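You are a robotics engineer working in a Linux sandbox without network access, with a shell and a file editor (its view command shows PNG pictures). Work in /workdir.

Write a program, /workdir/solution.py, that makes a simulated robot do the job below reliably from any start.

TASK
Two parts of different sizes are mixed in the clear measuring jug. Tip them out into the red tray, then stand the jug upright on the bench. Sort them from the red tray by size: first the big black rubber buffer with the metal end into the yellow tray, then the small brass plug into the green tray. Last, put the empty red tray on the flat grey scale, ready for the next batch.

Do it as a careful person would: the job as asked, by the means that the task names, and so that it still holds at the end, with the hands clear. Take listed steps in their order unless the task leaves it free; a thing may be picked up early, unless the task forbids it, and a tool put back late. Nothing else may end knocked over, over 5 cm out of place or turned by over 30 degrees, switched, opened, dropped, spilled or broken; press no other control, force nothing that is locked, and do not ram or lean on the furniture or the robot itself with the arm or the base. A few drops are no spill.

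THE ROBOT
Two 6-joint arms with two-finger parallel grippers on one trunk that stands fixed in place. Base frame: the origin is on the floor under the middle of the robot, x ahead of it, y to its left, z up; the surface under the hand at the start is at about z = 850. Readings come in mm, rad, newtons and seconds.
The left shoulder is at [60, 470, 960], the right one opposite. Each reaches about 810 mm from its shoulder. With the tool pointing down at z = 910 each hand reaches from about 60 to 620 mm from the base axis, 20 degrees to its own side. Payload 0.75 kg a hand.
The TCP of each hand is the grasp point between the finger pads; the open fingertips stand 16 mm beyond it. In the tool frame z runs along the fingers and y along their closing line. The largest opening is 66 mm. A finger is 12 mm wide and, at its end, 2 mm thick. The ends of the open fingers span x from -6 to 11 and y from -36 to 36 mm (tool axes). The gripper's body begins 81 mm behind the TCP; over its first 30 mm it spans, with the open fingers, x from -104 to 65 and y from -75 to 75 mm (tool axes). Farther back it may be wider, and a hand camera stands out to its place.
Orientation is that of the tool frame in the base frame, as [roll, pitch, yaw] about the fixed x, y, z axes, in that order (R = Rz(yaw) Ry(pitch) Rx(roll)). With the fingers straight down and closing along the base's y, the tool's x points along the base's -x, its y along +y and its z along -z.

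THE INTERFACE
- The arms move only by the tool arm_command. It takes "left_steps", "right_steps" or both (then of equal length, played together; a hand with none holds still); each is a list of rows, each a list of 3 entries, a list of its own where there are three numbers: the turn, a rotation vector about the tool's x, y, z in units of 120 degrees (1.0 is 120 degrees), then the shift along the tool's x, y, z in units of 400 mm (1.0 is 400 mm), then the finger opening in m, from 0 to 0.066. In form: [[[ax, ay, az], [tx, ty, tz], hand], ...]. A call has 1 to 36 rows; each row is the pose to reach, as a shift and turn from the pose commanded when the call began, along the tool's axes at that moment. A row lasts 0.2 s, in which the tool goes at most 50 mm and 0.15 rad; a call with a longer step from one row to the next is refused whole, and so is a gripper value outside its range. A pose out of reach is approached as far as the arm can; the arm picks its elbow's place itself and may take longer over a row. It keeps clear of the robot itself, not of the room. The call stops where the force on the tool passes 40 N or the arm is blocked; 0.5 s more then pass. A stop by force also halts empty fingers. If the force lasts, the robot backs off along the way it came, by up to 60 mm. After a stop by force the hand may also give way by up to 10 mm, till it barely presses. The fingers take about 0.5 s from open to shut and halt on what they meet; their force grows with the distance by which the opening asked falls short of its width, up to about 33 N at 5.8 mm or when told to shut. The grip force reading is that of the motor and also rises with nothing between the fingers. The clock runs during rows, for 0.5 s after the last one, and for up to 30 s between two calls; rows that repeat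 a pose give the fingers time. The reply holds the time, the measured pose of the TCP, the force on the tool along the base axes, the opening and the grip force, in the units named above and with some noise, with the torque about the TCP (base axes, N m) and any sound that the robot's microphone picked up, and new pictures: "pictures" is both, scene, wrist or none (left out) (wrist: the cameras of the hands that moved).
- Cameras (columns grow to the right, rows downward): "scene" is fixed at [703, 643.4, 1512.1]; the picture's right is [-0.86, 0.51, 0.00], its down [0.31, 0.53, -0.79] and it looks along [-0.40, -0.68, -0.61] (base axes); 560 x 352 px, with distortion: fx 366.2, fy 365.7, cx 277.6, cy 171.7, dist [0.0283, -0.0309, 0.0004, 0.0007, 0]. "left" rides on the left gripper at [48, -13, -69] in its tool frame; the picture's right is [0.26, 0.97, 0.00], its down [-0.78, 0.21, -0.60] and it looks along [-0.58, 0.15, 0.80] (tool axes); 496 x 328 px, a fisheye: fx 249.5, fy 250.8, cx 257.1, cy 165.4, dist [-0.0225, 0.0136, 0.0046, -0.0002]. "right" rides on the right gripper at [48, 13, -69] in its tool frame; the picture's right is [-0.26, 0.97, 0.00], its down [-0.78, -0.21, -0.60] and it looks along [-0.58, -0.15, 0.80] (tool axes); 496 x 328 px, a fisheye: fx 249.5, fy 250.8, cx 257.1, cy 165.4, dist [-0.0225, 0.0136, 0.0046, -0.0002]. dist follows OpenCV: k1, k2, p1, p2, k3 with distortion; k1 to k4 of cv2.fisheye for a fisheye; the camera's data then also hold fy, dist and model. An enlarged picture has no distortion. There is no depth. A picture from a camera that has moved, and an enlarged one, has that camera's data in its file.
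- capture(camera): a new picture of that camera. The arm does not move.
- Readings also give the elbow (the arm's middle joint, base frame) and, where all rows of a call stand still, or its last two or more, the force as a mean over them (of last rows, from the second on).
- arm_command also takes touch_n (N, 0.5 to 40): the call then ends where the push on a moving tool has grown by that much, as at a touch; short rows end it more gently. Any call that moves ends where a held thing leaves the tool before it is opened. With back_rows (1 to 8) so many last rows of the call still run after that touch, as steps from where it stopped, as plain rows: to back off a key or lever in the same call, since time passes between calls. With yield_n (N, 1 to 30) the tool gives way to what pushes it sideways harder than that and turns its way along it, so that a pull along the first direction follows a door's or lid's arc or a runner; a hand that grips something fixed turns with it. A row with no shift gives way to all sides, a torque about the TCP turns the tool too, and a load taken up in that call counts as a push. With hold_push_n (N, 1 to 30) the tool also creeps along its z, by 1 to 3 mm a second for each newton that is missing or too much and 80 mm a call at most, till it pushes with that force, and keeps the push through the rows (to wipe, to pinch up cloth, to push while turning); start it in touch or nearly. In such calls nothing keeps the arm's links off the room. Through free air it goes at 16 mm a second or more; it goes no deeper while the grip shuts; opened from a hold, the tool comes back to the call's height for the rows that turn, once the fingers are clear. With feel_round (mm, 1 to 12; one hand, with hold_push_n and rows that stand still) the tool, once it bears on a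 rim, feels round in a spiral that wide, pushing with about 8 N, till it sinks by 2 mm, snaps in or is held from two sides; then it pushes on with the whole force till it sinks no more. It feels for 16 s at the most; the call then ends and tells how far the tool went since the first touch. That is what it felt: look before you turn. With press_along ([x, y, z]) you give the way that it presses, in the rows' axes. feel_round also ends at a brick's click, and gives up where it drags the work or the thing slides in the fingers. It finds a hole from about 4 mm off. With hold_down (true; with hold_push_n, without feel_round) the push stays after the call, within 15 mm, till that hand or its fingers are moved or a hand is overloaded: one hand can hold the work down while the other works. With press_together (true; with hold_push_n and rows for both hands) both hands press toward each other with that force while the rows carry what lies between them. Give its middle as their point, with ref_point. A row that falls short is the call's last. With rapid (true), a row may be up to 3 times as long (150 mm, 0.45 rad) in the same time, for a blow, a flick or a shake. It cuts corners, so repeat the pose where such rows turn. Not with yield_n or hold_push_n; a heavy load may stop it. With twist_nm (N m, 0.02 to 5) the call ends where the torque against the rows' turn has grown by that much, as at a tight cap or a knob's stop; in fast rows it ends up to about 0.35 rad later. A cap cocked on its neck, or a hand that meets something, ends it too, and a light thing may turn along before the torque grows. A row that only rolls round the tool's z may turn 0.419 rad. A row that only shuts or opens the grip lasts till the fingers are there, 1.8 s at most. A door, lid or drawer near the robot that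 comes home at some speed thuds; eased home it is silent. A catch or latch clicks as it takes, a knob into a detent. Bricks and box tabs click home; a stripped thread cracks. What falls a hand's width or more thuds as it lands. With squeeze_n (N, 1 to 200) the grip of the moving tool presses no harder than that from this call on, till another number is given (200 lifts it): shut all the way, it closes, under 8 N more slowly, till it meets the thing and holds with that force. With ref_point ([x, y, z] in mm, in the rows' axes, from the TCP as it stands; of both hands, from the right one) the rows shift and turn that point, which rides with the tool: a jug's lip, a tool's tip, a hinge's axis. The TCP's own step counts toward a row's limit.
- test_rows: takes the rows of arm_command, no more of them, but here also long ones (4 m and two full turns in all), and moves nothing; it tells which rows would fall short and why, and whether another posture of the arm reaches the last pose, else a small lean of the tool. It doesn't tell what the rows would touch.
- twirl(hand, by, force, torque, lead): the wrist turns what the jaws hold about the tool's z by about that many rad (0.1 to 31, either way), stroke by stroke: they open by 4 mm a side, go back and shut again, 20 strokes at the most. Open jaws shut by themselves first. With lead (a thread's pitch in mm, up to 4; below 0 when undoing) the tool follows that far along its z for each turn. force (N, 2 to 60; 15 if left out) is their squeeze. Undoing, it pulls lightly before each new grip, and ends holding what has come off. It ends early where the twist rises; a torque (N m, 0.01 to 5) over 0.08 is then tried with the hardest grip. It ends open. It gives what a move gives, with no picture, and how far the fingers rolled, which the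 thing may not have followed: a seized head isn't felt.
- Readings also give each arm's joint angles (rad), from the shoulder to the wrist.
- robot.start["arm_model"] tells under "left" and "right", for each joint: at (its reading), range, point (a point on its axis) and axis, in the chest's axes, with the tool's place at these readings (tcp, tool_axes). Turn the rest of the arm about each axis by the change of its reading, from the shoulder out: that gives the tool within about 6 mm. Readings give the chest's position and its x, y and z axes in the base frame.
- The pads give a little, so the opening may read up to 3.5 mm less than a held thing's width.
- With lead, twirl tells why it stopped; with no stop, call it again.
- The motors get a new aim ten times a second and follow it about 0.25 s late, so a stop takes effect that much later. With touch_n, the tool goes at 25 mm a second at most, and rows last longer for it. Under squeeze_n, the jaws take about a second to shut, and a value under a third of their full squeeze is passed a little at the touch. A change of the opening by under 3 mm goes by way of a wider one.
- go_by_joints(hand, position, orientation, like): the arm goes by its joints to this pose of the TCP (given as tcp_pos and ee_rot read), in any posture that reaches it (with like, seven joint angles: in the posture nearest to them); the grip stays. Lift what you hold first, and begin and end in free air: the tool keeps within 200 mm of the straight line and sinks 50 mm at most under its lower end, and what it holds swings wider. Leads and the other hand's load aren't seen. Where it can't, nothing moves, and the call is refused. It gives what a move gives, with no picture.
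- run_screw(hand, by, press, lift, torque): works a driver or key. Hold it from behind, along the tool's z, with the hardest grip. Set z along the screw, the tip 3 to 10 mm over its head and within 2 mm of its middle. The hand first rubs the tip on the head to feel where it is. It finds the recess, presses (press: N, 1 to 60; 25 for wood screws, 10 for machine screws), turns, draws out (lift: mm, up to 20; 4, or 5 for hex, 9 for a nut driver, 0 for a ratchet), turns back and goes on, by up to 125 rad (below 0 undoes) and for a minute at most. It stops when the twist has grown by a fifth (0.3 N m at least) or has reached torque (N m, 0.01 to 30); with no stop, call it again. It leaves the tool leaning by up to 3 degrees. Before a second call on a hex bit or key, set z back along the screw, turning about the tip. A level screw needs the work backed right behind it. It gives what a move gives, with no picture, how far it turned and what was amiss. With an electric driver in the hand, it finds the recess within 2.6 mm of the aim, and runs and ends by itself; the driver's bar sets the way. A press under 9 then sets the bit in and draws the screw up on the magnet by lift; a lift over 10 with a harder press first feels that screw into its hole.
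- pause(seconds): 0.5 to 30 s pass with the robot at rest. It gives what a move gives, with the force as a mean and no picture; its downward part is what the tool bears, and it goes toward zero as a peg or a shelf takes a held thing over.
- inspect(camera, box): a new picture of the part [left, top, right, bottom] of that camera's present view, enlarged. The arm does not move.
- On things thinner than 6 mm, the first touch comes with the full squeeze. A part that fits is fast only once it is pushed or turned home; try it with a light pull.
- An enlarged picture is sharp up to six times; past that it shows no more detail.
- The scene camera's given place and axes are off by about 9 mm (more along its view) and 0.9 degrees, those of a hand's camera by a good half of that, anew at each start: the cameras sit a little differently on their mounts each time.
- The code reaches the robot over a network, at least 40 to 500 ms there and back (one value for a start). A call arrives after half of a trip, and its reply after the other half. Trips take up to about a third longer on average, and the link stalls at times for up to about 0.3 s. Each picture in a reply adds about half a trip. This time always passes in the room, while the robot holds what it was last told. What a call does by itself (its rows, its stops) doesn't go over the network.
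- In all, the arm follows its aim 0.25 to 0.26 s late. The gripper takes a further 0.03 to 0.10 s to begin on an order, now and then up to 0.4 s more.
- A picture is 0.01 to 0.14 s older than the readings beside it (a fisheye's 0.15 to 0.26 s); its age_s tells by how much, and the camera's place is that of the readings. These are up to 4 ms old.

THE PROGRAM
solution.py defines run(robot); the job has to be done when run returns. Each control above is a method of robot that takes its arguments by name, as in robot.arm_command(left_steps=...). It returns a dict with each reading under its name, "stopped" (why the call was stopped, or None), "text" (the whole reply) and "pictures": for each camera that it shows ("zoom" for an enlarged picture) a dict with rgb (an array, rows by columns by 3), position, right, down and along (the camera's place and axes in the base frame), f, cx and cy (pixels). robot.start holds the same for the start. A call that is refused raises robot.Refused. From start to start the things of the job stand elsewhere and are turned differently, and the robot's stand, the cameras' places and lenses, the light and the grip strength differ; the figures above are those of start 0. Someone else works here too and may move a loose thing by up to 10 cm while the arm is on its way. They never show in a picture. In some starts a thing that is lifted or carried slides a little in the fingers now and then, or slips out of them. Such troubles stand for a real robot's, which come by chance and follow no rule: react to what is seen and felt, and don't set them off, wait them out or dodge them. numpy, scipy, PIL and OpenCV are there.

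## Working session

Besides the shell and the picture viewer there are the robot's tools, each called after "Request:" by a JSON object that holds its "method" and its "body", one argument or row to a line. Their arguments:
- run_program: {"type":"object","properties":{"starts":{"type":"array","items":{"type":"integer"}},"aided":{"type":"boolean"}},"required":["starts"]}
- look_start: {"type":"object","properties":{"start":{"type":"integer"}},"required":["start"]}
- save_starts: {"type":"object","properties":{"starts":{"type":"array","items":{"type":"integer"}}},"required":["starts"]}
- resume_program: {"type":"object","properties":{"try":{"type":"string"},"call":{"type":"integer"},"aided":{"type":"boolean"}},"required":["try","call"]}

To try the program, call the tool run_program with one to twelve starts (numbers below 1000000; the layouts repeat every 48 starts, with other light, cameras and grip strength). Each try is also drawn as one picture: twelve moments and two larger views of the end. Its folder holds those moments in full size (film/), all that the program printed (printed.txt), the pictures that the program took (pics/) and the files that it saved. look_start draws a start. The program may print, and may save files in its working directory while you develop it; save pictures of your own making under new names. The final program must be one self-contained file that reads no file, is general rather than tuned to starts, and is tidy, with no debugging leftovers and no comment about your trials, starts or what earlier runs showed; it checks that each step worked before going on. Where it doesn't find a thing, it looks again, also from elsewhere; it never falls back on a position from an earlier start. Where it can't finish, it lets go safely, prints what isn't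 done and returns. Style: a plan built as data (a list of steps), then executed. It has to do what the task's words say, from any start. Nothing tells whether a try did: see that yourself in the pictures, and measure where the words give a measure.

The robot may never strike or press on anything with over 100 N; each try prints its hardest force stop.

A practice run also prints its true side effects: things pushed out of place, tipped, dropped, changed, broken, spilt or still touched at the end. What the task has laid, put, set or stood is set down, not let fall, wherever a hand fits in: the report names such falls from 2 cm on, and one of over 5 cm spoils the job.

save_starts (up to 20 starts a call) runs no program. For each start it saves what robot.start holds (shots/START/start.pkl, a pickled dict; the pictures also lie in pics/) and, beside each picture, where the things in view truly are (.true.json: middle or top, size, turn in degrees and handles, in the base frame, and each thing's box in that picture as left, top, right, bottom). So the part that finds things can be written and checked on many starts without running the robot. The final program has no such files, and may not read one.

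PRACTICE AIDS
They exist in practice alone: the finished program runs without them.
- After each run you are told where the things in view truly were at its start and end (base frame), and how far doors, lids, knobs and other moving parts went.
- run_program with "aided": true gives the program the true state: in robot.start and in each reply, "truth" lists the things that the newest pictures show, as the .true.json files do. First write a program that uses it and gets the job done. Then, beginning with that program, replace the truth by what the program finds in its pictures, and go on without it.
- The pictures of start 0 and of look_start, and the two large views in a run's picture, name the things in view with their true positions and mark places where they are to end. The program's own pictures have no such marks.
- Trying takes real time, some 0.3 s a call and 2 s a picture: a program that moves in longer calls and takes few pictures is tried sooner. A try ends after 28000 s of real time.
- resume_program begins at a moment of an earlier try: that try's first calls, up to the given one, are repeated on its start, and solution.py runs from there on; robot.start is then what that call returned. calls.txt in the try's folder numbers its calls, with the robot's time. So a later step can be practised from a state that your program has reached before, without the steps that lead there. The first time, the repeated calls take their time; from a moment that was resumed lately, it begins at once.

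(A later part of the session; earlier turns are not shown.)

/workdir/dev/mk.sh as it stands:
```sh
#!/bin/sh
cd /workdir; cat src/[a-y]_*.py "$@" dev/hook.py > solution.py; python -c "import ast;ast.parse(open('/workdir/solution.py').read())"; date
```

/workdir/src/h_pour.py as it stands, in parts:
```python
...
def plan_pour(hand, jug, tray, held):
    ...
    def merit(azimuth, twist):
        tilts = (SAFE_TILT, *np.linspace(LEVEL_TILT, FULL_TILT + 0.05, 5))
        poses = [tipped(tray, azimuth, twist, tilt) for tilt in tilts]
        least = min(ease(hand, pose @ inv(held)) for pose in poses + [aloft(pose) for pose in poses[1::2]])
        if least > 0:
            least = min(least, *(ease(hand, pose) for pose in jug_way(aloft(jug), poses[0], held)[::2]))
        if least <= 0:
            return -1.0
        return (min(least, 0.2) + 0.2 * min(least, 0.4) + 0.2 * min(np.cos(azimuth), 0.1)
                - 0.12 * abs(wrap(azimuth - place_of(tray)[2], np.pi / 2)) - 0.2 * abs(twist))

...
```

```bash
cd /workdir && sed -i 's/return (min(least, 0.2) + 0.2 \* min(least, 0.4)/return (min(least, 0.33) + 0.2 * min(least, 0.4)/' src/h_pour.py && grep -n "min(least, 0.33)" src/h_pour.py && cd dev && python fric3.py | sort -t'[' -k2
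```

```text
49:        return (min(least, 0.33) + 0.2 * min(least, 0.4) + 0.2 * min(np.cos(azimuth), 0.1)
25.59458865146975 [(0.6, 45), (0.7, 36), (0.8, 31), (0.9, 26), (1, 23), (1.1, 21), (1.2, 19), (1.4, 16)]
31 left 1 0.31 75 0 -33 [1.1  1.22 1.38 1.51 1.62 1.7 ] 1.15 21 0.64
6 left 1 0.4 75 0 0 [1.13 1.25 1.4  1.53 1.64 1.72] 1.18 20 0.64
37 left 1 0.32 75 0 31 [1.15 1.27 1.42 1.54 1.64 1.72] 1.2 20 0.55
38 left 1 0.4 80 0 -8 [1.19 1.3  1.45 1.58 1.68 1.77] 1.24 19 0.68
30 left 1 0.38 85 0 -19 [1.2  1.31 1.46 1.59 1.69 1.78] 1.25 19 0.67
36 left 1 0.4 70 0 5 [1.2  1.32 1.46 1.58 1.68 1.76] 1.25 19 0.57
9 left 1 0.41 80 0 -5 [1.21 1.33 1.47 1.59 1.7  1.78] 1.26 19 0.63
44 left 1 0.39 85 0 -16 [1.26 1.37 1.52 1.64 1.75 1.84] 1.31 18 0.76
4 left 1 0.38 85 0 -19 [1.26 1.37 1.52 1.65 1.76 1.85] 1.3 18 0.87
23 left 1 0.41 85 0 -7 [1.28 1.39 1.53 1.65 1.75 1.83] 1.33 18 0.67
35 left 1 0.41 85 0 -6 [1.32 1.43 1.56 1.68 1.78 1.86] 1.36 17 0.65
39 left 1 0.41 85 0 -9 [1.32 1.43 1.57 1.7  1.8  1.89] 1.36 17 0.82
42 left 1 0.31 80 -25 -10 [1.36 1.21 1.28 1.34 1.38 1.41] 1.2 19 0.65
22 left 1 0.41 80 0 10 [1.37 1.48 1.62 1.73 1.83 1.91] 1.42 17 0.67
15 left 1 0.41 85 0 -9 [1.43 1.53 1.66 1.77 1.87 1.94] 1.47 16 0.64
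3 left 1 0.37 80 0 24 [1.46 1.57 1.7  1.8  1.89 1.97] 1.51 16 0.62
19 left 1 0.37 85 0 -29 [1.47 1.57 1.71 1.83 1.93 2.01] 1.51 16 0.88
24 left 1 0.41 85 0 -8 [1.47 1.57 1.71 1.83 1.93 2.01] 1.52 16 0.83
26 left 1 0.4 80 0 14 [1.48 1.58 1.71 1.82 1.92 1.99] 1.53 16 0.67
32 left 1 0.35 85 0 -38 [1.48 1.59 1.72 1.83 1.93 2.01] 1.53 16 0.79
10 left 1 0.43 85 0 1 [1.51 1.62 1.74 1.85 1.95 2.02] 1.56 15 0.68
43 left 1 0.43 75 0 -2 [1.53 1.64 1.76 1.87 1.96 2.03] 1.58 15 0.66
41 left 1 0.37 80 0 24 [1.57 1.67 1.79 1.9  1.98 2.05] 1.62 15 0.59
5 left 1 0.4 75 0 13 [1.57 1.67 1.79 1.9  1.99 2.06] 1.61 15 0.62
20 left 1 0.4 85 0 -13 [1.57 1.68 1.8  1.91 2.   2.08] 1.62 15 0.72
14 left 1 0.37 85 0 -29 [1.59 1.69 1.82 1.93 2.02 2.1 ] 1.63 15 0.79
21 left 1 0.42 85 0 -5 [1.59 1.69 1.82 1.93 2.03 2.11] 1.64 15 0.84
28 left 1 0.43 80 0 1 [1.59 1.7  1.82 1.92 2.02 2.09] 1.64 15 0.69
29 left 1 0.4 85 0 -13 [1.59 1.7  1.82 1.93 2.03 2.11] 1.64 15 0.8
16 left 1 0.42 85 0 -5 [1.6  1.7  1.83 1.94 2.04 2.12] 1.64 15 0.86
8 left 1 0.42 85 0 -5 [1.61 1.71 1.83 1.94 2.03 2.1 ] 1.66 15 0.68
18 left 1 0.42 80 0 4 [1.64 1.75 1.87 1.97 2.06 2.14] 1.69 14 0.71
12 left 1 0.43 85 0 0 [1.65 1.75 1.87 1.99 2.08 2.16] 1.69 14 0.86
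45 left 1 0.4 85 0 10 [1.66 1.76 1.88 1.98 2.06 2.14] 1.71 14 0.62
2 left 1 0.43 80 0 0 [1.66 1.77 1.89 1.99 2.08 2.16] 1.71 14 0.76
34 left 1 0.43 85 0 1 [1.68 1.78 1.9  2.01 2.1  2.18] 1.72 14 0.77
13 left 1 0.39 85 0 -16 [1.7  1.8  1.92 2.02 2.11 2.19] 1.74 14 0.74
33 left 1 0.37 75 0 24 [1.71 1.82 1.94 2.03 2.11 2.18] 1.76 14 0.61
47 left 1 0.41 85 0 -6 [1.74 1.84 1.96 2.07 2.16 2.24] 1.79 14 0.87
1 left 1 0.43 80 0 0 [1.74 1.85 1.96 2.06 2.15 2.22] 1.79 14 0.67
40 left 1 0.41 85 0 -8 [1.74 1.85 1.96 2.07 2.16 2.24] 1.79 14 0.84
7 left 1 0.43 80 0 -2 [1.75 1.85 1.97 2.07 2.16 2.24] 1.8 14 0.76
46 left 1 0.35 75 0 37 [1.77 1.88 1.99 2.08 2.17 2.23] 1.82 14 0.62
17 left 1 0.38 90 0 -12 [1.77 1.88 1.99 2.09 2.17 2.24] 1.82 14 0.68
27 left 1 0.42 85 0 -5 [1.79 1.9  2.02 2.12 2.21 2.28] 1.84 14 0.77
11 left 1 0.41 80 0 8 [1.82 1.93 2.03 2.13 2.21 2.28] 1.87 13 0.62
25 left 1 0.42 80 0 3 [1.84 1.94 2.05 2.15 2.24 2.31] 1.88 13 0.71
0 left 1 0.4 75 0 8 [1.87 1.98 2.08 2.17 2.25 2.32] 1.92 13 0.61
```

```bash
cd /workdir && python - <<'E'
s=open('src/h_pour.py').read()
s=s.replace("return (min(least, 0.33) + 0.2 * min(least, 0.4) + 0.2 * min(np.cos(azimuth), 0.1)","return (1.2 * min(least, 0.35) + 0.2 * min(np.cos(azimuth), 0.1)")
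open('src/h_pour.py','w').write(s)
E
diff src_023/h_pour.py src/h_pour.py; head -32 runs/025_start4038/notes.txt | cut -c1-170; cd dev && python fric3.py | sort -t'[' -k2 | head -14; cd .. && sh dev/mk.sh
```

```text
24c24
<     lip = tray[:3, 3] + (30 - 42 * level) * turn_z(azimuth)[:, 0]
---
>     lip = tray[:3, 3] + (60 - 72 * level) * turn_z(azimuth)[:, 0]
49c49
<         return (min(least, 0.2) + 0.2 * min(least, 0.4) + 0.2 * min(np.cos(azimuth), 0.1)
---
>         return (1.2 * min(least, 0.35) + 0.2 * min(np.cos(azimuth), 0.1)
[0] == get_bearings
[3] look scene gry  red [ 312.2 -109.5  -15.8]
[4] look left gry  red [ 303.  -108.3  -15.3]
[5] look right gr  red [ 307.5 -106.8  -14.8]
[5] == empty_jug red
[8] look left   red [ 307.5 -106.8  -14.8]
[8] spot_jug (0.74 [277.2 142.8   1.6])
[10] look left gy  red [ 308.6 -106.6  -15. ]
[11] fit_jug 0.64 [283.4 152.5   1.4]
[12] look scene gry  red [ 308.7 -107.3  -15.1]
[12] bare_spots 40 150.00
[16] look left r  red [ 315.4 -109.8  -15.7]
[16] refit_jug 0.25 [286.9 150.5   1.5]
[16] FAILED the jug is no longer where it was
[16] == g False
[20] let_go
[20] == empty_jug red
[22] look left gr  red [ 315.9 -110.3  -15.7]
[22] spot_jug (0.75 [293.9 147.7   1.5])
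[24] look left ry  red [ 317.1 -110.9  -15.7]
[25] fit_jug 0.64 [293.9 147.7   1.6]
[26] look scene gry  red [ 317.  -111.   -15.7]
[26] bare_spots 39 150.00
[29] look left r  red [ 317.2 -111.2  -15.8]
[29] refit_jug 0.49 [295.4 146.2   1.6]
[34] follow left touch err [-1.2 -0.6  0.4]
[35] close_in left err [-0.5  0.6 -0.1] gap 6.30
[38] look scene gry  red [ 317.1 -111.5  -15.7]
[40] look scene gry  red [ 316.9 -112.3  -15.4]
[42] look scene gry  red [ 317.1 -112.8  -15.3]
[44] look scene gry  red [ 317.5 -114.3  -15.3]
[46] look scene gry  red [ 317.7 -115.6  -15.1]
25.59458865146975 [(0.6, 45), (0.7, 36), (0.8, 31), (0.9, 26), (1, 23), (1.1, 21), (1.2, 19), (1.4, 16)]
31 left 1 0.31 75 0 -33 [1.1  1.22 1.38 1.51 1.62 1.7 ] 1.15 21 0.64
6 left 1 0.4 75 0 0 [1.13 1.25 1.4  1.53 1.64 1.72] 1.18 20 0.64
37 left 1 0.32 75 0 31 [1.15 1.27 1.42 1.54 1.64 1.72] 1.2 20 0.55
38 left 1 0.42 80 0 -8 [1.19 1.3  1.45 1.58 1.68 1.77] 1.24 19 0.68
30 left 1 0.4 85 0 -19 [1.2  1.31 1.46 1.59 1.69 1.78] 1.25 19 0.67
36 left 1 0.4 70 0 5 [1.2  1.32 1.46 1.58 1.68 1.76] 1.25 19 0.57
9 left 1 0.43 80 0 -5 [1.21 1.33 1.47 1.59 1.7  1.78] 1.26 19 0.63
44 left 1 0.4 85 0 -16 [1.26 1.37 1.52 1.64 1.75 1.84] 1.31 18 0.76
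4 left 1 0.4 85 0 -19 [1.26 1.37 1.52 1.65 1.76 1.85] 1.3 18 0.87
23 left 1 0.42 85 0 -7 [1.28 1.39 1.53 1.65 1.75 1.83] 1.33 18 0.67
35 left 1 0.42 85 0 -6 [1.32 1.43 1.56 1.68 1.78 1.86] 1.36 17 0.65
39 left 1 0.42 85 0 -9 [1.32 1.43 1.57 1.7  1.8  1.89] 1.36 17 0.82
42 left 1 0.32 80 -25 -10 [1.36 1.21 1.28 1.34 1.38 1.41] 1.2 19 0.65
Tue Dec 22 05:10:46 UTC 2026
```

Request:
{"method": "run_program", "body": {
  "starts": [4038,4086,4111,4117,4122,4134,4158,4164,4185,4218],
  "aided": true
}}

```text
start 4038: the program ran to its end; ended at 372 s after 152 calls; force stops 0; side effects: none; picture: runs/034_start4038/film.png
truly, at the start (base frame, mm): measuring jug middle [286.0, 135.0, 922.0], turned -90.0 degrees; parts tray middle [312.0, -106.0, 867.0], turned -15.0 degrees; packing top top [600.0, -5.0, 850.0], turned -90.0 degrees; rubber buffer middle [286.0, 130.0, 879.0], turned -90.0 degrees; parts tray middle [451.0, 94.0, 867.0], turned -4.0 degrees; brass plug middle [286.0, 170.0, 869.0], turned -90.0 degrees; parts tray middle [575.0, -132.0, 867.0], turned -22.0 degrees; flat scale pan top [344.0, -300.0, 868.0], turned -90.0 degrees; flat scale middle [326.0, -300.0, 859.0], turned -90.0 degrees; flat scale tare button middle [240.0, -355.0, 869.0], slid to -0.0 (shut 0.0, open 2.0)
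truly, at the end (base frame, mm): measuring jug middle [302.0, 285.0, 922.0], turned -95.0 degrees; parts tray middle [345.0, -299.0, 885.0], turned -90.0 degrees; packing top top [600.0, -5.0, 850.0], turned -90.0 degrees; rubber buffer middle [448.0, 113.0, 874.0], turned -178.0 degrees; parts tray middle [448.0, 93.0, 867.0], turned -4.0 degrees; brass plug middle [545.0, -142.0, 867.0], turned 63.0 degrees; parts tray middle [575.0, -132.0, 867.0], turned -22.0 degrees; flat scale pan top [344.0, -300.0, 868.0], turned -90.0 degrees; flat scale tare button middle [240.0, -355.0, 869.0], slid to -0.0 (shut 0.0, open 2.0); emergency stop button middle [490.0, -575.0, 920.0], slid to 0.0 (shut 0.0, open 8.0); flat scale middle [326.0, -300.0, 859.0], turned -90.0 degrees; reset button middle [490.0, -643.0, 901.0], slid to -0.0 (shut 0.0, open 4.0); main switch middle [560.0, -575.0, 908.0], turned to 90.0 degrees (shut 0.0, open 90.0); stop button middle [490.0, -711.0, 901.0], slid to -0.0 (shut 0.0, open 4.0); roller direction switch middle [560.0, -643.0, 907.0], turned to 90.0 degrees (shut 0.0, open 90.0); mode switch middle [560.0, -711.0, 907.0], turned to 0.0 degrees (shut 0.0, open 90.0)
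truly, parts that move: flat scale tare button slides from 0 (shut) to 2 (open) mm: -0 at the start, -0 to -0 on the way, -0 at the end; emergency stop button slides from 0 (shut) to 8 (open) mm: 0 at the start, 0 to 0 on the way, 0 at the end; reset button slides from 0 (shut) to 4 (open) mm: -0 at the start, -0 to -0 on the way, -0 at the end; main switch turns from 0 (shut) to 90 (open) degrees: 90 at the start, 90 to 90 on the way, 90 at the end; stop button slides from 0 (shut) to 4 (open) mm: -0 at the start, -0 to -0 on the way, -0 at the end; roller direction switch turns from 0 (shut) to 90 (open) degrees: 90 at the start, 90 to 90 on the way, 90 at the end; mode switch turns from 0 (shut) to 90 (open) degrees: 0 at the start, 0 to 0 on the way, 0 at the end; spray bottle trigger turns from 0 (shut) to 20 (open) degrees: -0 at the start, -0 to -0 on the way, -0 at the end
Could not tip the parts into the red tray and stand the jug upright: the jug is no longer where it was.
Done.

start 4086: the program ran to its end; ended at 396 s after 139 calls; force stops 0; side effects: none; picture: runs/034_start4086/film.png
truly, at the start (base frame, mm): measuring jug middle [286.0, 135.0, 922.0], turned -90.0 degrees; parts tray middle [312.0, -106.0, 867.0], turned -15.0 degrees; packing top top [600.0, -5.0, 850.0], turned -90.0 degrees; rubber buffer middle [286.0, 130.0, 879.0], turned -90.0 degrees; parts tray middle [451.0, 94.0, 867.0], turned -4.0 degrees; brass plug middle [286.0, 170.0, 869.0], turned -90.0 degrees; parts tray middle [575.0, -132.0, 867.0], turned -22.0 degrees; flat scale pan top [344.0, -300.0, 868.0], turned -90.0 degrees; flat scale middle [326.0, -300.0, 859.0], turned -90.0 degrees; flat scale tare button middle [240.0, -355.0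, 869.0], slid to -0.0 (shut 0.0, open 2.0)
truly, at the end (base frame, mm): measuring jug middle [298.0, 286.0, 922.0], turned -89.0 degrees; parts tray middle [346.0, -297.0, 885.0], turned -90.0 degrees; packing top top [600.0, -5.0, 850.0], turned -90.0 degrees; rubber buffer middle [455.0, 115.0, 873.0], turned -2.0 degrees; parts tray middle [451.0, 94.0, 867.0], turned -4.0 degrees; brass plug middle [563.0, -97.0, 867.0], turned -149.0 degrees; parts tray middle [575.0, -132.0, 867.0], turned -22.0 degrees; flat scale pan top [344.0, -300.0, 868.0], turned -90.0 degrees; sponge middle [256.0, 500.0, 866.0]; flat scale tare button middle [240.0, -355.0, 869.0], slid to -0.0 (shut 0.0, open 2.0); emergency stop button middle [490.0, -575.0, 920.0], slid to 0.0 (shut 0.0, open 8.0); flat scale middle [326.0, -300.0, 859.0], turned -90.0 degrees; reset button middle [490.0, -643.0, 901.0], slid to -0.0 (shut 0.0, open 4.0); main switch middle [560.0, -575.0, 908.0], turned to 90.0 degrees (shut 0.0, open 90.0); microfibre cloth middle [515.0, 394.0, 862.0]; stop button middle [490.0, -711.0, 901.0], slid to -0.0 (shut 0.0, open 4.0)
truly, parts that move: flat scale tare button slides from 0 (shut) to 2 (open) mm: -0 at the start, -0 to -0 on the way, -0 at the end; emergency stop button slides from 0 (shut) to 8 (open) mm: 0 at the start, 0 to 0 on the way, 0 at the end; reset button slides from 0 (shut) to 4 (open) mm: -0 at the start, -0 to -0 on the way, -0 at the end; main switch turns from 0 (shut) to 90 (open) degrees: 90 at the start, 90 to 90 on the way, 90 at the end; stop button slides from 0 (shut) to 4 (open) mm: -0 at the start, -0 to -0 on the way, -0 at the end; roller direction switch turns from 0 (shut) to 90 (open) degrees: 90 at the start, 90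 to 90 on the way, 90 at the end; mode switch turns from 0 (shut) to 90 (open) degrees: 0 at the start, 0 to 0 on the way, 0 at the end; start button slides from 0 (shut) to 4 (open) mm: -0 at the start, -0 to -0 on the way, -0 at the end
Done.

start 4111: the program ran to its end; ended at 466 s after 168 calls; force stops 0; side effects: none; picture: runs/034_start4111/film.png
truly, at the start (base frame, mm): measuring jug middle [375.0, 135.0, 922.0], turned -90.0 degrees; parts tray middle [311.0, -110.0, 867.0], turned 18.0 degrees; packing top top [600.0, -5.0, 850.0], turned -90.0 degrees; rubber buffer middle [375.0, 130.0, 879.0], turned -90.0 degrees; parts tray middle [594.0, 108.0, 867.0], turned -79.0 degrees; brass plug middle [375.0, 170.0, 869.0], turned -90.0 degrees; parts tray middle [598.0, -103.0, 867.0], turned 96.0 degrees; flat scale pan top [433.0, -300.0, 868.0], turned -90.0 degrees; flat scale middle [415.0, -300.0, 859.0], turned -90.0 degrees; flat scale tare button middle [329.0, -355.0, 869.0], slid to -0.0 (shut 0.0, open 2.0)
truly, at the end (base frame, mm): measuring jug middle [393.0, 285.0, 922.0], turned -90.0 degrees; parts tray middle [434.0, -298.0, 885.0], turned -90.0 degrees; packing top top [600.0, -5.0, 850.0], turned -90.0 degrees; rubber buffer middle [598.0, 99.0, 874.0], turned -159.0 degrees; parts tray middle [594.0, 109.0, 867.0], turned -79.0 degrees; brass plug middle [615.0, -93.0, 867.0], turned 109.0 degrees; parts tray middle [598.0, -103.0, 867.0], turned 96.0 degrees; flat scale pan top [433.0, -300.0, 868.0], turned -90.0 degrees; flat scale tare button middle [329.0, -355.0, 869.0], slid to -0.0 (shut 0.0, open 2.0); emergency stop button middle [490.0, -575.0, 920.0], slid to 0.0 (shut 0.0, open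 8.0); flat scale middle [415.0, -300.0, 859.0], turned -90.0 degrees; reset button middle [490.0, -643.0, 901.0], slid to -0.0 (shut 0.0, open 4.0); main switch middle [560.0, -575.0, 908.0], turned to 90.0 degrees (shut 0.0, open 90.0); stop button middle [490.0, -711.0, 901.0], slid to -0.0 (shut 0.0, open 4.0); roller direction switch middle [560.0, -643.0, 907.0], turned to 90.0 degrees (shut 0.0, open 90.0); mode switch middle [560.0, -711.0, 907.0], turned to 0.0 degrees (shut 0.0, open 90.0)
truly, parts that move: flat scale tare button slides from 0 (shut) to 2 (open) mm: -0 at the start, -0 to -0 on the way, -0 at the end; emergency stop button slides from 0 (shut) to 8 (open) mm: 0 at the start, 0 to 0 on the way, 0 at the end; main switch turns from 0 (shut) to 90 (open) degrees: 90 at the start, 90 to 90 on the way, 90 at the end; stop button slides from 0 (shut) to 4 (open) mm: -0 at the start, -0 to -0 on the way, -0 at the end; roller direction switch turns from 0 (shut) to 90 (open) degrees: 90 at the start, 90 to 90 on the way, 90 at the end; mode switch turns from 0 (shut) to 90 (open) degrees: 0 at the start, 0 to 0 on the way, 0 at the end; start button slides from 0 (shut) to 4 (open) mm: -0 at the start, -0 to -0 on the way, -0 at the end; spray bottle trigger turns from 0 (shut) to 20 (open) degrees: -0 at the start, -0 to -0 on the way, -0 at the end
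Done.

start 4117: the program ran to its end; ended at 345 s after 138 calls; force stops 0; side effects: none; picture: runs/034_start4117/film.png
truly, at the start (base frame, mm): measuring jug middle [320.0, 142.0, 922.0], turned -90.0 degrees; parts tray middle [354.0, -93.0, 867.0], turned -136.0 degrees; packing top top [600.0, 45.0, 850.0], turned -90.0 degrees; rubber buffer middle [320.0, 137.0, 879.0], turned -90.0 degrees; parts tray middle [508.0, 112.0, 867.0], turned 6.0 degrees; brass plug middle [320.0, 177.0, 869.0], turned -90.0 degrees; parts tray middle [609.0, -82.0, 867.0], turned 103.0 degrees; flat scale pan top [378.0, -293.0, 868.0], turned -90.0 degrees; flat scale middle [360.0, -293.0, 859.0], turned -90.0 degrees; flat scale tare button middle [274.0, -348.0, 869.0], slid to -0.0 (shut 0.0, open 2.0)
truly, at the end (base frame, mm): measuring jug middle [267.0, 226.0, 922.0], turned -89.0 degrees; parts tray middle [377.0, -299.0, 885.0], turned -90.0 degrees; packing top top [600.0, 45.0, 850.0], turned -90.0 degrees; rubber buffer middle [522.0, 106.0, 879.0], turned -170.0 degrees; parts tray middle [507.0, 112.0, 867.0], turned 6.0 degrees; brass plug middle [623.0, -79.0, 869.0], turned 131.0 degrees; parts tray middle [609.0, -82.0, 867.0], turned 103.0 degrees; flat scale pan top [378.0, -293.0, 868.0], turned -90.0 degrees; sponge middle [290.0, 507.0, 866.0]; flat scale tare button middle [274.0, -348.0, 869.0], slid to -0.0 (shut 0.0, open 2.0); emergency stop button middle [490.0, -525.0, 920.0], slid to 0.0 (shut 0.0, open 8.0); flat scale middle [360.0, -293.0, 859.0], turned -90.0 degrees; reset button middle [490.0, -593.0, 901.0], slid to -0.0 (shut 0.0, open 4.0); main switch middle [560.0, -525.0, 908.0], turned to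 90.0 degrees (shut 0.0, open 90.0); stop button middle [490.0, -661.0, 901.0], slid to -0.0 (shut 0.0, open 4.0); microfibre cloth middle [515.0, 444.0, 862.0]
truly, parts that move: flat scale tare button slides from 0 (shut) to 2 (open) mm: -0 at the start, -0 to -0 on the way, -0 at the end; emergency stop button slides from 0 (shut) to 8 (open) mm: 0 at the start, 0 to 0 on the way, 0 at the end; reset button slides from 0 (shut) to 4 (open) mm: -0 at the start, -0 to -0 on the way, -0 at the end; main switch turns from 0 (shut) to 90 (open) degrees: 90 at the start, 90 to 90 on the way, 90 at the end; stop button slides from 0 (shut) to 4 (open) mm: -0 at the start, -0 to -0 on the way, -0 at the end; roller direction switch turns from 0 (shut) to 90 (open) degrees: 90 at the start, 90 to 90 on the way, 90 at the end; start button slides from 0 (shut) to 4 (open) mm: -0 at the start, -0 to -0 on the way, -0 at the end; read button slides from 0 (shut) to 4 (open) mm: -0 at the start, -0 to -0 on the way, -0 at the end
Done.

start 4122: the program ran to its end; ended at 420 s after 139 calls; force stops 0; side effects: none; picture: runs/034_start4122/film.png
truly, at the start (base frame, mm): measuring jug middle [372.0, 135.0, 922.0], turned -90.0 degrees; parts tray middle [392.0, -100.0, 867.0], turned -90.0 degrees; packing top top [600.0, -5.0, 850.0], turned -90.0 degrees; rubber buffer middle [372.0, 130.0, 879.0], turned -90.0 degrees; parts tray middle [572.0, 100.0, 867.0], turned 89.0 degrees; brass plug middle [372.0, 170.0, 869.0], turned -90.0 degrees; parts tray middle [612.0, -116.0, 867.0], turned 98.0 degrees; flat scale pan top [430.0, -300.0, 868.0], turned -90.0 degrees; flat scale middle [412.0, -300.0, 859.0], turned -90.0 degrees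; flat scale tare button middle [326.0, -355.0, 869.0], slid to -0.0 (shut 0.0, open 2.0)
truly, at the end (base frame, mm): measuring jug middle [390.0, 289.0, 922.0], turned -84.0 degrees; parts tray middle [430.0, -299.0, 885.0], turned -90.0 degrees; packing top top [600.0, -5.0, 850.0], turned -90.0 degrees; rubber buffer middle [572.0, 104.0, 873.0], turned 117.0 degrees; parts tray middle [567.0, 97.0, 867.0], turned 89.0 degrees; brass plug middle [633.0, -105.0, 867.0], turned 22.0 degrees; parts tray middle [612.0, -116.0, 867.0], turned 98.0 degrees; flat scale pan top [430.0, -300.0, 868.0], turned -90.0 degrees; flat scale tare button middle [326.0, -355.0, 869.0], slid to -0.0 (shut 0.0, open 2.0); emergency stop button middle [490.0, -575.0, 920.0], slid to 0.0 (shut 0.0, open 8.0); flat scale middle [412.0, -300.0, 859.0], turned -90.0 degrees; reset button middle [490.0, -643.0, 901.0], slid to -0.0 (shut 0.0, open 4.0); main switch middle [560.0, -575.0, 908.0], turned to 90.0 degrees (shut 0.0, open 90.0); stop button middle [490.0, -711.0, 901.0], slid to -0.0 (shut 0.0, open 4.0); roller direction switch middle [560.0, -643.0, 907.0], turned to 90.0 degrees (shut 0.0, open 90.0); mode switch middle [560.0, -711.0, 907.0], turned to 0.0 degrees (shut 0.0, open 90.0)
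truly, parts that move: flat scale tare button slides from 0 (shut) to 2 (open) mm: -0 at the start, -0 to -0 on the way, -0 at the end; emergency stop button slides from 0 (shut) to 8 (open) mm: 0 at the start, 0 to 0 on the way, 0 at the end; reset button slides from 0 (shut) to 4 (open) mm: -0 at the start, -0 to -0 on the way, -0 at the end; main switch turns from 0 (shut) to 90 (open) degrees: 90 at the start, 90 to 90 on the way, 90 at the end; stop button slides from 0 (shut) to 4 (open) mm: -0 at the start, -0 to -0 on the way, -0 at the end; roller direction switch turns from 0 (shut) to 90 (open) degrees: 90 at the start, 90 to 90 on the way, 90 at the end; mode switch turns from 0 (shut) to 90 (open) degrees: 0 at the start, 0 to 0 on the way, 0 at the end; spray bottle trigger turns from 0 (shut) to 20 (open) degrees: -0 at the start, -0 to -0 on the way, -0 at the end
Done.

start 4134: the program ran to its end; ended at 382 s after 139 calls; force stops 0; side effects: none; picture: runs/034_start4134/film.png
truly, at the start (base frame, mm): measuring jug middle [286.0, 135.0, 922.0], turned -90.0 degrees; parts tray middle [312.0, -106.0, 867.0], turned -15.0 degrees; packing top top [600.0, -5.0, 850.0], turned -90.0 degrees; rubber buffer middle [286.0, 130.0, 879.0], turned -90.0 degrees; parts tray middle [451.0, 94.0, 867.0], turned -4.0 degrees; brass plug middle [286.0, 170.0, 869.0], turned -90.0 degrees; parts tray middle [575.0, -132.0, 867.0], turned -22.0 degrees; flat scale pan top [344.0, -300.0, 868.0], turned -90.0 degrees; flat scale middle [326.0, -300.0, 859.0], turned -90.0 degrees; flat scale tare button middle [240.0, -355.0, 869.0], slid to -0.0 (shut 0.0, open 2.0)
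truly, at the end (base frame, mm): measuring jug middle [297.0, 284.0, 922.0], turned -89.0 degrees; parts tray middle [345.0, -297.0, 885.0], turned -90.0 degrees; packing top top [600.0, -5.0, 850.0], turned -90.0 degrees; rubber buffer middle [456.0, 106.0, 874.0], turned 6.0 degrees; parts tray middle [450.0, 92.0, 867.0], turned -4.0 degrees; brass plug middle [578.0, -130.0, 867.0], turned 55.0 degrees; parts tray middle [575.0, -132.0, 867.0], turned -22.0 degrees; flat scale pan top [344.0, -300.0, 868.0], turned -90.0 degrees; flat scale tare button middle [240.0, -355.0, 869.0], slid to -0.0 (shut 0.0, open 2.0); emergency stop button middle [490.0, -575.0, 920.0], slid to 0.0 (shut 0.0, open 8.0); flat scale middle [326.0, -300.0, 859.0], turned -90.0 degrees; reset button middle [490.0, -643.0, 901.0], slid to -0.0 (shut 0.0, open 4.0); main switch middle [560.0, -575.0, 908.0], turned to 90.0 degrees (shut 0.0, open 90.0); stop button middle [490.0, -711.0, 901.0], slid to -0.0 (shut 0.0, open 4.0); roller direction switch middle [560.0, -643.0, 907.0], turned to 90.0 degrees (shut 0.0, open 90.0); start button middle [490.0, -779.0, 901.0], slid to -0.0 (shut 0.0, open 4.0)
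truly, parts that move: flat scale tare button slides from 0 (shut) to 2 (open) mm: -0 at the start, -0 to -0 on the way, -0 at the end; emergency stop button slides from 0 (shut) to 8 (open) mm: 0 at the start, 0 to 0 on the way, 0 at the end; reset button slides from 0 (shut) to 4 (open) mm: -0 at the start, -0 to -0 on the way, -0 at the end; main switch turns from 0 (shut) to 90 (open) degrees: 90 at the start, 90 to 90 on the way, 90 at the end; stop button slides from 0 (shut) to 4 (open) mm: -0 at the start, -0 to -0 on the way, -0 at the end; roller direction switch turns from 0 (shut) to 90 (open) degrees: 90 at the start, 90 to 90 on the way, 90 at the end; mode switch turns from 0 (shut) to 90 (open) degrees: 0 at the start, 0 to 0 on the way, 0 at the end; start button slides from 0 (shut) to 4 (open) mm: -0 at the start, -0 to -0 on the way, -0 at the end
Done.

start 4158: the program ran to its end; ended at 725 s after 227 calls; force stops 0; side effects: none; picture: runs/034_start4158/film.png
truly, at the start (base frame, mm): measuring jug middle [320.0, 176.0, 922.0], turned -90.0 degrees; parts tray middle [387.0, -50.0, 867.0], turned -166.0 degrees; packing top top [600.0, 95.0, 850.0], turned -90.0 degrees; rubber buffer middle [320.0, 171.0, 879.0], turned -90.0 degrees; parts tray middle [518.0, 140.0, 867.0], turned 19.0 degrees; brass plug middle [320.0, 211.0, 869.0], turned -90.0 degrees; parts tray middle [592.0, -39.0, 867.0], turned -175.0 degrees; flat scale pan top [378.0, -259.0, 868.0], turned -90.0 degrees; flat scale middle [360.0, -259.0, 859.0], turned -90.0 degrees; flat scale tare button middle [274.0, -314.0, 869.0], slid to -0.0 (shut 0.0, open 2.0)
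truly, at the end (base frame, mm): measuring jug middle [334.0, 328.0, 922.0], turned -93.0 degrees; parts tray middle [379.0, -258.0, 885.0], turned 90.0 degrees; packing top top [600.0, 95.0, 850.0], turned -90.0 degrees; rubber buffer middle [523.0, 141.0, 873.0], turned -154.0 degrees; parts tray middle [518.0, 140.0, 867.0], turned 19.0 degrees; brass plug middle [556.0, -40.0, 867.0], turned -87.0 degrees; parts tray middle [592.0, -39.0, 867.0], turned -175.0 degrees; flat scale pan top [378.0, -259.0, 868.0], turned -90.0 degrees; sponge middle [290.0, 541.0, 866.0]; emergency stop button middle [490.0, -475.0, 920.0], slid to 0.0 (shut 0.0, open 8.0); flat scale tare button middle [274.0, -314.0, 869.0], slid to -0.0 (shut 0.0, open 2.0); reset button middle [490.0, -543.0, 901.0], slid to -0.0 (shut 0.0, open 4.0); stop button middle [490.0, -611.0, 901.0], slid to -0.0 (shut 0.0, open 4.0); spray bottle middle [510.0, 630.0, 985.0], turned -70.0 degrees; main switch middle [560.0, -475.0, 908.0], turned to 90.0 degrees (shut 0.0, open 90.0); flat scale middle [360.0, -259.0, 859.0], turned -90.0 degrees
truly, parts that move: flat scale tare button slides from 0 (shut) to 2 (open) mm: -0 at the start, -0 to -0 on the way, -0 at the end; emergency stop button slides from 0 (shut) to 8 (open) mm: 0 at the start, 0 to 0 on the way, 0 at the end; reset button slides from 0 (shut) to 4 (open) mm: -0 at the start, -0 to -0 on the way, -0 at the end; stop button slides from 0 (shut) to 4 (open) mm: -0 at the start, -0 to -0 on the way, -0 at the end; roller direction switch turns from 0 (shut) to 90 (open) degrees: 90 at the start, 90 to 90 on the way, 90 at the end; start button slides from 0 (shut) to 4 (open) mm: -0 at the start, -0 to -0 on the way, -0 at the end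; mode switch turns from 0 (shut) to 90 (open) degrees: 0 at the start, 0 to 0 on the way, 0 at the end; main switch turns from 0 (shut) to 90 (open) degrees: 90 at the start, 90 to 90 on the way, 90 at the end
Could not put the buffer into the yellow tray: the buffer has not arrived in the yellow tray.
Done.

start 4164: the program ran to its end; ended at 371 s after 139 calls; force stops 0; side effects: none; picture: runs/034_start4164/film.png
truly, at the start (base frame, mm): measuring jug middle [320.0, 124.0, 922.0], turned -90.0 degrees; parts tray middle [291.0, -111.0, 867.0], turned 155.0 degrees; packing top top [600.0, 45.0, 850.0], turned -90.0 degrees; rubber buffer middle [320.0, 119.0, 879.0], turned -90.0 degrees; parts tray middle [513.0, 48.0, 867.0], turned 13.0 degrees; brass plug middle [320.0, 159.0, 869.0], turned -90.0 degrees; parts tray middle [575.0, -112.0, 867.0], turned 1.0 degrees; flat scale pan top [378.0, -311.0, 868.0], turned -90.0 degrees; flat scale middle [360.0, -311.0, 859.0], turned -90.0 degrees; flat scale tare button middle [274.0, -366.0, 869.0], slid to -0.0 (shut 0.0, open 2.0)
truly, at the end (base frame, mm): measuring jug middle [342.0, 273.0, 922.0], turned -92.0 degrees; parts tray middle [380.0, -310.0, 885.0], turned 91.0 degrees; packing top top [600.0, 45.0, 850.0], turned -90.0 degrees; rubber buffer middle [527.0, 34.0, 874.0], turned 73.0 degrees; parts tray middle [513.0, 48.0, 867.0], turned 13.0 degrees; brass plug middle [580.0, -106.0, 869.0], turned -113.0 degrees; parts tray middle [575.0, -112.0, 867.0], turned 1.0 degrees; flat scale pan top [378.0, -311.0, 868.0], turned -90.0 degrees; flat scale tare button middle [274.0, -366.0, 869.0], slid to -0.0 (shut 0.0, open 2.0); emergency stop button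 middle [490.0, -525.0, 920.0], slid to 0.0 (shut 0.0, open 8.0); flat scale middle [360.0, -311.0, 859.0], turned -90.0 degrees; reset button middle [490.0, -593.0, 901.0], slid to -0.0 (shut 0.0, open 4.0); main switch middle [560.0, -525.0, 908.0], turned to 90.0 degrees (shut 0.0, open 90.0); stop button middle [490.0, -661.0, 901.0], slid to -0.0 (shut 0.0, open 4.0); roller direction switch middle [560.0, -593.0, 907.0], turned to 90.0 degrees (shut 0.0, open 90.0); start button middle [490.0, -729.0, 901.0], slid to -0.0 (shut 0.0, open 4.0)
truly, parts that move: flat scale tare button slides from 0 (shut) to 2 (open) mm: -0 at the start, -0 to -0 on the way, -0 at the end; emergency stop button slides from 0 (shut) to 8 (open) mm: 0 at the start, 0 to 0 on the way, 0 at the end; reset button slides from 0 (shut) to 4 (open) mm: -0 at the start, -0 to -0 on the way, -0 at the end; main switch turns from 0 (shut) to 90 (open) degrees: 90 at the start, 90 to 90 on the way, 90 at the end; stop button slides from 0 (shut) to 4 (open) mm: -0 at the start, -0 to -0 on the way, -0 at the end; roller direction switch turns from 0 (shut) to 90 (open) degrees: 90 at the start, 90 to 90 on the way, 90 at the end; start button slides from 0 (shut) to 4 (open) mm: -0 at the start, -0 to -0 on the way, -0 at the end; spray bottle trigger turns from 0 (shut) to 20 (open) degrees: -0 at the start, -0 to -0 on the way, -0 at the end
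Done.

start 4185: the program ran to its end; ended at 493 s after 189 calls; force stops 0; side effects: none; picture: runs/034_start4185/film.png
truly, at the start (base frame, mm): measuring jug middle [320.0, 172.0, 922.0], turned -90.0 degrees; parts tray middle [361.0, -69.0, 867.0], turned 175.0 degrees; packing top top [600.0, 95.0, 850.0], turned -90.0 degrees; rubber buffer middle [320.0, 167.0, 879.0], turned -90.0 degrees; parts tray middle [485.0, 112.0, 867.0], turned -175.0 degrees; brass plug middle [320.0, 207.0, 869.0], turned -90.0 degrees; parts tray middle [554.0, -35.0, 867.0], turned -177.0 degrees; flat scale pan top [378.0, -263.0, 868.0], turned -90.0 degrees; flat scale middle [360.0, -263.0, 859.0], turned -90.0 degrees; flat scale tare button middle [274.0, -318.0, 869.0], slid to -0.0 (shut 0.0, open 2.0)
truly, at the end (base frame, mm): measuring jug middle [337.0, 324.0, 922.0], turned -91.0 degrees; parts tray middle [381.0, -261.0, 885.0], turned 90.0 degrees; packing top top [600.0, 95.0, 850.0], turned -90.0 degrees; rubber buffer middle [504.0, 138.0, 873.0], turned -96.0 degrees; parts tray middle [501.0, 142.0, 867.0], turned 176.0 degrees; brass plug middle [589.0, -12.0, 867.0], turned -50.0 degrees; parts tray middle [554.0, -35.0, 867.0], turned -177.0 degrees; flat scale pan top [378.0, -263.0, 868.0], turned -90.0 degrees; emergency stop button middle [490.0, -475.0, 920.0], slid to 0.0 (shut 0.0, open 8.0); flat scale tare button middle [274.0, -318.0, 869.0], slid to -0.0 (shut 0.0, open 2.0); reset button middle [490.0, -543.0, 901.0], slid to -0.0 (shut 0.0, open 4.0); stop button middle [490.0, -611.0, 901.0], slid to -0.0 (shut 0.0, open 4.0); flat scale middle [360.0, -263.0, 859.0], turned -90.0 degrees; main switch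 middle [560.0, -475.0, 908.0], turned to 90.0 degrees (shut 0.0, open 90.0); roller direction switch middle [560.0, -543.0, 907.0], turned to 90.0 degrees (shut 0.0, open 90.0); start button middle [490.0, -679.0, 901.0], slid to -0.0 (shut 0.0, open 4.0)
truly, parts that move: flat scale tare button slides from 0 (shut) to 2 (open) mm: -0 at the start, -0 to -0 on the way, -0 at the end; emergency stop button slides from 0 (shut) to 8 (open) mm: 0 at the start, 0 to 0 on the way, 0 at the end; stop button slides from 0 (shut) to 4 (open) mm: -0 at the start, -0 to -0 on the way, -0 at the end; main switch turns from 0 (shut) to 90 (open) degrees: 90 at the start, 90 to 90 on the way, 90 at the end; roller direction switch turns from 0 (shut) to 90 (open) degrees: 90 at the start, 90 to 90 on the way, 90 at the end; start button slides from 0 (shut) to 4 (open) mm: -0 at the start, -0 to -0 on the way, -0 at the end; mode switch turns from 0 (shut) to 90 (open) degrees: 0 at the start, 0 to 0 on the way, 0 at the end; reset button slides from 0 (shut) to 4 (open) mm: -0 at the start, -0 to -0 on the way, -0 at the end
Could not have the plug in the red tray: the left fingers came down on something.
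Done.

start 4218: the program ran to its end; ended at 345 s after 140 calls; force stops 0; side effects: none; picture: runs/034_start4218/film.png
truly, at the start (base frame, mm): measuring jug middle [372.0, 135.0, 922.0], turned -90.0 degrees; parts tray middle [392.0, -100.0, 867.0], turned -90.0 degrees; packing top top [600.0, -5.0, 850.0], turned -90.0 degrees; rubber buffer middle [372.0, 130.0, 879.0], turned -90.0 degrees; parts tray middle [572.0, 100.0, 867.0], turned 89.0 degrees; brass plug middle [372.0, 170.0, 869.0], turned -90.0 degrees; parts tray middle [612.0, -116.0, 867.0], turned 97.0 degrees; flat scale pan top [430.0, -300.0, 868.0], turned -90.0 degrees; flat scale middle [412.0, -300.0, 859.0], turned -90.0 degrees; flat scale tare button middle [326.0, -355.0, 869.0], slid to -0.0 (shut 0.0, open 2.0)
truly, at the end (base frame, mm): measuring jug middle [387.0, 290.0, 922.0], turned -81.0 degrees; parts tray middle [430.0, -301.0, 885.0], turned -90.0 degrees; packing top top [600.0, -5.0, 850.0], turned -90.0 degrees; rubber buffer middle [560.0, 84.0, 874.0], turned 49.0 degrees; parts tray middle [572.0, 100.0, 867.0], turned 89.0 degrees; brass plug middle [625.0, -118.0, 867.0], turned 126.0 degrees; parts tray middle [612.0, -116.0, 867.0], turned 97.0 degrees; flat scale pan top [430.0, -300.0, 868.0], turned -90.0 degrees; flat scale tare button middle [326.0, -355.0, 869.0], slid to -0.0 (shut 0.0, open 2.0); emergency stop button middle [490.0, -575.0, 920.0], slid to 0.0 (shut 0.0, open 8.0); flat scale middle [412.0, -300.0, 859.0], turned -90.0 degrees; reset button middle [490.0, -643.0, 901.0], slid to -0.0 (shut 0.0, open 4.0); microfibre cloth middle [516.0, 394.0, 862.0]; main switch middle [560.0, -575.0, 908.0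], turned to 90.0 degrees (shut 0.0, open 90.0); stop button middle [490.0, -711.0, 901.0], slid to -0.0 (shut 0.0, open 4.0); roller direction switch middle [560.0, -643.0, 907.0], turned to 90.0 degrees (shut 0.0, open 90.0)
truly, parts that move: flat scale tare button slides from 0 (shut) to 2 (open) mm: -0 at the start, -0 to -0 on the way, -0 at the end; emergency stop button slides from 0 (shut) to 8 (open) mm: 0 at the start, 0 to 0 on the way, 0 at the end; main switch turns from 0 (shut) to 90 (open) degrees: 90 at the start, 90 to 90 on the way, 90 at the end; stop button slides from 0 (shut) to 4 (open) mm: -0 at the start, -0 to -0 on the way, -0 at the end; roller direction switch turns from 0 (shut) to 90 (open) degrees: 90 at the start, 90 to 90 on the way, 90 at the end; mode switch turns from 0 (shut) to 90 (open) degrees: 0 at the start, 0 to 0 on the way, 0 at the end; start button slides from 0 (shut) to 4 (open) mm: -0 at the start, -0 to -0 on the way, -0 at the end; spray bottle trigger turns from 0 (shut) to 20 (open) degrees: -0 at the start, -0 to -0 on the way, -0 at the end
Done.
```

```bash
cd /workdir && grep -v "touch err" runs/034_start4158/notes.txt | cut -c1-200 | sed -n 14,120p
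```

```text
[21] close_in left err [-0.3 -0.1  0.6] gap 5.90
[24] look scene gry  red [380.4 -58.   14.6]
[26] look scene gry  red [380.3 -58.2  14.4]
[28] look scene gry  red [380.6 -58.7  14.6]
[30] look scene gry  red [380.9 -59.3  14.7]
[32] look scene gry  red [381.1 -59.9  14.7]
[34] look scene gry  red [385.3 -63.2  15.5]
[36] look scene gry  red [385.3 -63.3  15.3]
[38] look scene gry  red [385.3 -63.1  15.2]
[46] put_down left <[328.6 245.1 935.3] tilt120 yaw1>
[48] look left ry  red [386.  -61.9  15. ]
[48] refit_jug 0.66 [325.8 339.3   1.6]
[52] look right gry  red [387.5 -57.8  14.9]
[53] fit_part buffer 1 <[375.8 -22.2 873.9] tilt90 yaw-74> 0.86
[55] look right ry  red [386.4 -56.8  14.9]
[56] fit_part plug 1 <[439.1  -0.9 869.5] tilt92 yaw113> 0.77
[56] == bring buffer red
[56] == bring plug red
[56] == bring buffer yellow
[59] look left ry  red [385.7 -56.   14.7]
[60] fit_part buffer 1 <[373.4 -20.2 874. ] tilt90 yaw37> 0.87
[62] look left gr  red [385.9 -56.2  14.7]
[63] fit_part buffer 2 <[373.8 -20.7 873.9] tilt90 yaw104> 0.85
[63] fit_part plug 2 <[437.1   0.7 868.9] tilt99 yaw-150> 0.80
[63] plan_grasp buffer (8.15 right <[373.1 -18.3 877.8] tilt172 yaw-74> 64.00 50.00)
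[66] look right r  red [387.4 -55.2  14.9]
[67] fit_part buffer 1 <[375.3 -19.9 873.9] tilt90 yaw105> 0.86
[67] plan_grasp buffer (7.07 right <[374.6 -17.5 877.8] tilt172 yaw-75> 64.00 50.00)
[74] close_in right err [ 3.  -0.4  3.1] gap 48.10
[77] look right r  red [386.4 -56.3  14.8]
[83] put_down right <[386.8 -56.3 875.4] tilt180 yaw-98>
[84] look right r  red [386.7 -56.1  14.8]
[85] fit_part buffer 1 <[383.9 -56.8 874.1] tilt92 yaw37> 0.83
[88] look left ry  red [386.6 -54.2  14.8]
[89] fit_part buffer 1 <[383.2 -54.8 874. ] tilt92 yaw65> 0.82
[91] look left r  red [386.8 -54.6  14.8]
[92] fit_part buffer 2 <[383.  -54.8 874.2] tilt90 yaw126> 0.83
[92] fit_part plug 2 <[437.7   2.4 868.7] tilt101 yaw-75> 0.78
[92] plan_grasp buffer (8.83 right <[389.  -55.6 877.7] tilt180 yaw173> 54.00 40.00)
[95] look right gr  red [387.6 -54.1  14.8]
[96] fit_part buffer 1 <[383.8 -54.5 874. ] tilt91 yaw33> 0.83
[96] plan_grasp buffer (7.74 right <[389.8 -55.4 877.6] tilt180 yaw172> 54.00 40.00)
[103] close_in right err [ 0.8  1.7 -0. ] gap 37.80
[106] look right r  red [388.7 -54.2  14.8]
[112] put_down right <[393.8 -56.1 878.6] tilt180 yaw142>
[113] look right r  red [388.7 -54.3  14.8]
[114] fit_part buffer 1 <[390.9 -53.2 874. ] tilt90 yaw47> 0.82
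[117] look left ry  red [388.3 -53.1  14.8]
[118] fit_part buffer 1 <[391.3 -52.7 874.1] tilt96 yaw-80> 0.83
[120] look left gr  red [388.4 -53.5  14.8]
[121] fit_part buffer 2 <[390.  -52.1 874. ] tilt90 yaw-125> 0.82
[121] fit_part plug 2 <[439.4   3.4 868.8] tilt100 yaw178> 0.77
[121] plan_grasp buffer (8.80 right <[394.6 -56.  877.5] tilt176 yaw142> 54.00 40.00)
[124] look right r  red [388.4 -53.5  14.8]
[125] fit_part buffer 1 <[390.7 -52.2 874. ] tilt90 yaw-125> 0.84
[125] plan_grasp buffer (7.73 right <[395.2 -56.2 877.5] tilt176 yaw141> 54.00 40.00)
[132] close_in right err [ 1.1 -0.1 -0.3] gap 37.70
[135] look right r  red [388.7 -53.8  14.7]
[141] put_down right <[392.5 -56.9 878.7] tilt180 yaw142>
[142] look right r  red [388.8 -53.7  14.7]
[143] fit_part buffer 1 <[387.6 -56.3 874. ] tilt91 yaw-111> 0.82
[146] look left ry  red [388.5 -53.   14.8]
[147] fit_part buffer 1 <[388.2 -56.  874.1] tilt96 yaw-96> 0.84
[149] look left r  red [388.6 -53.2  14.8]
[150] fit_part buffer 2 <[387.1 -55.3 873.9] tilt90 yaw51> 0.83
[150] fit_part plug 2 <[439.5   3.5 869.1] tilt97 yaw171> 0.77
[150] plan_grasp buffer (8.60 left <[390.4 -58.2 878.3] tilt156 yaw141> 54.00 40.00)
[152] look left r  red [388.7 -53.3  14.8]
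[153] fit_part buffer 1 <[387.5 -55.2 873.9] tilt90 yaw51> 0.82
[153] plan_grasp buffer (7.51 left <[390.8 -58.  878.3] tilt156 yaw141> 54.00 40.00)
[160] close_in left err [-1.8  0.3 -1. ] gap 37.90
[163] look left y  red [388.6 -53.3  14.8]
[169] put_down left <[515.6 135.9 882.4] tilt158 yaw112>
[170] look left y  red [388.7 -53.4  14.8]
[171] fit_part buffer 1 <[521.1 138.  874.1] tilt103 yaw-106> 0.52
[171] FAILED the buffer has not arrived in the yellow tray
[171] == g False
[171] let_go
[171] == bring buffer yellow
[173] look left gy  red [388.6 -53.3  14.9]
[174] fit_part buffer 1 <[518.1 140.2 874.1] tilt95 yaw-102> 0.86
[174] == bring plug green
[177] look right ry  red [388.3 -52.9  14.8]
[178] fit_part plug 1 <[440.5   2.5 869.4] tilt93 yaw167> 0.78
[180] look right gr  red [387.2 -53.9  14.5]
[181] fit_part plug 2 <[440.    1.2 869.3] tilt95 yaw180> 0.80
[181] plan_grasp plug (2.90 right <[433.5  -9.  879.2] tilt141 yaw-165> 33.40 31.00)
[183] look right gr  red [386.6 -54.4  14.4]
[184] fit_part plug 1 <[439.3  -0.6 869.5] tilt92 yaw-170> 0.88
[184] plan_grasp plug (2.47 right <[430.9  -9.6 880.2] tilt149 yaw-167> 33.40 31.00)
[191] close_in right err [-0.  -1.3  1.2] gap 26.50
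[194] look right gy  red [386.1 -54.1  14.3]
[200] put_down right <[541.1 -46.7 888.5] tilt150 yaw5>
[201] look right gry  red [387.3 -54.   14.6]
[202] fit_part plug 1 <[550.  -41.7 868.7] tilt101 yaw12> 0.86
[202] == put_on_scale red
[204] look right gry  red [387.3 -52.6  14.4]
[204] spot_scale (0.74 [ 372.  -258.5    0. ])
[205] refit_scale 0.86 [ 371.5 -260.     0. ]
[207] look right r  red [387.3 -52.5  14.4]
[207] plan_tray_move (right <[ -3.  -58.5  35.5] tilt180 yaw-0> 3)
[209] look right r  red [387.2 -52.5  14.4]
[215] close_in right err [0.4 0.3 0.8] gap 2.30
[218] look right   red [387.2 -52.5  14.4]
[218] refit_scale 0.76 [ 370.5 -257.5    0. ]
[224] put_down right <[ 311.7 -255.3  902.7] tilt180 yaw-90>
[226] look right ry MOVED {'red': 205} red [ 371.4 -257.1  -89.9  868.3   -0.4   -0.3]
```

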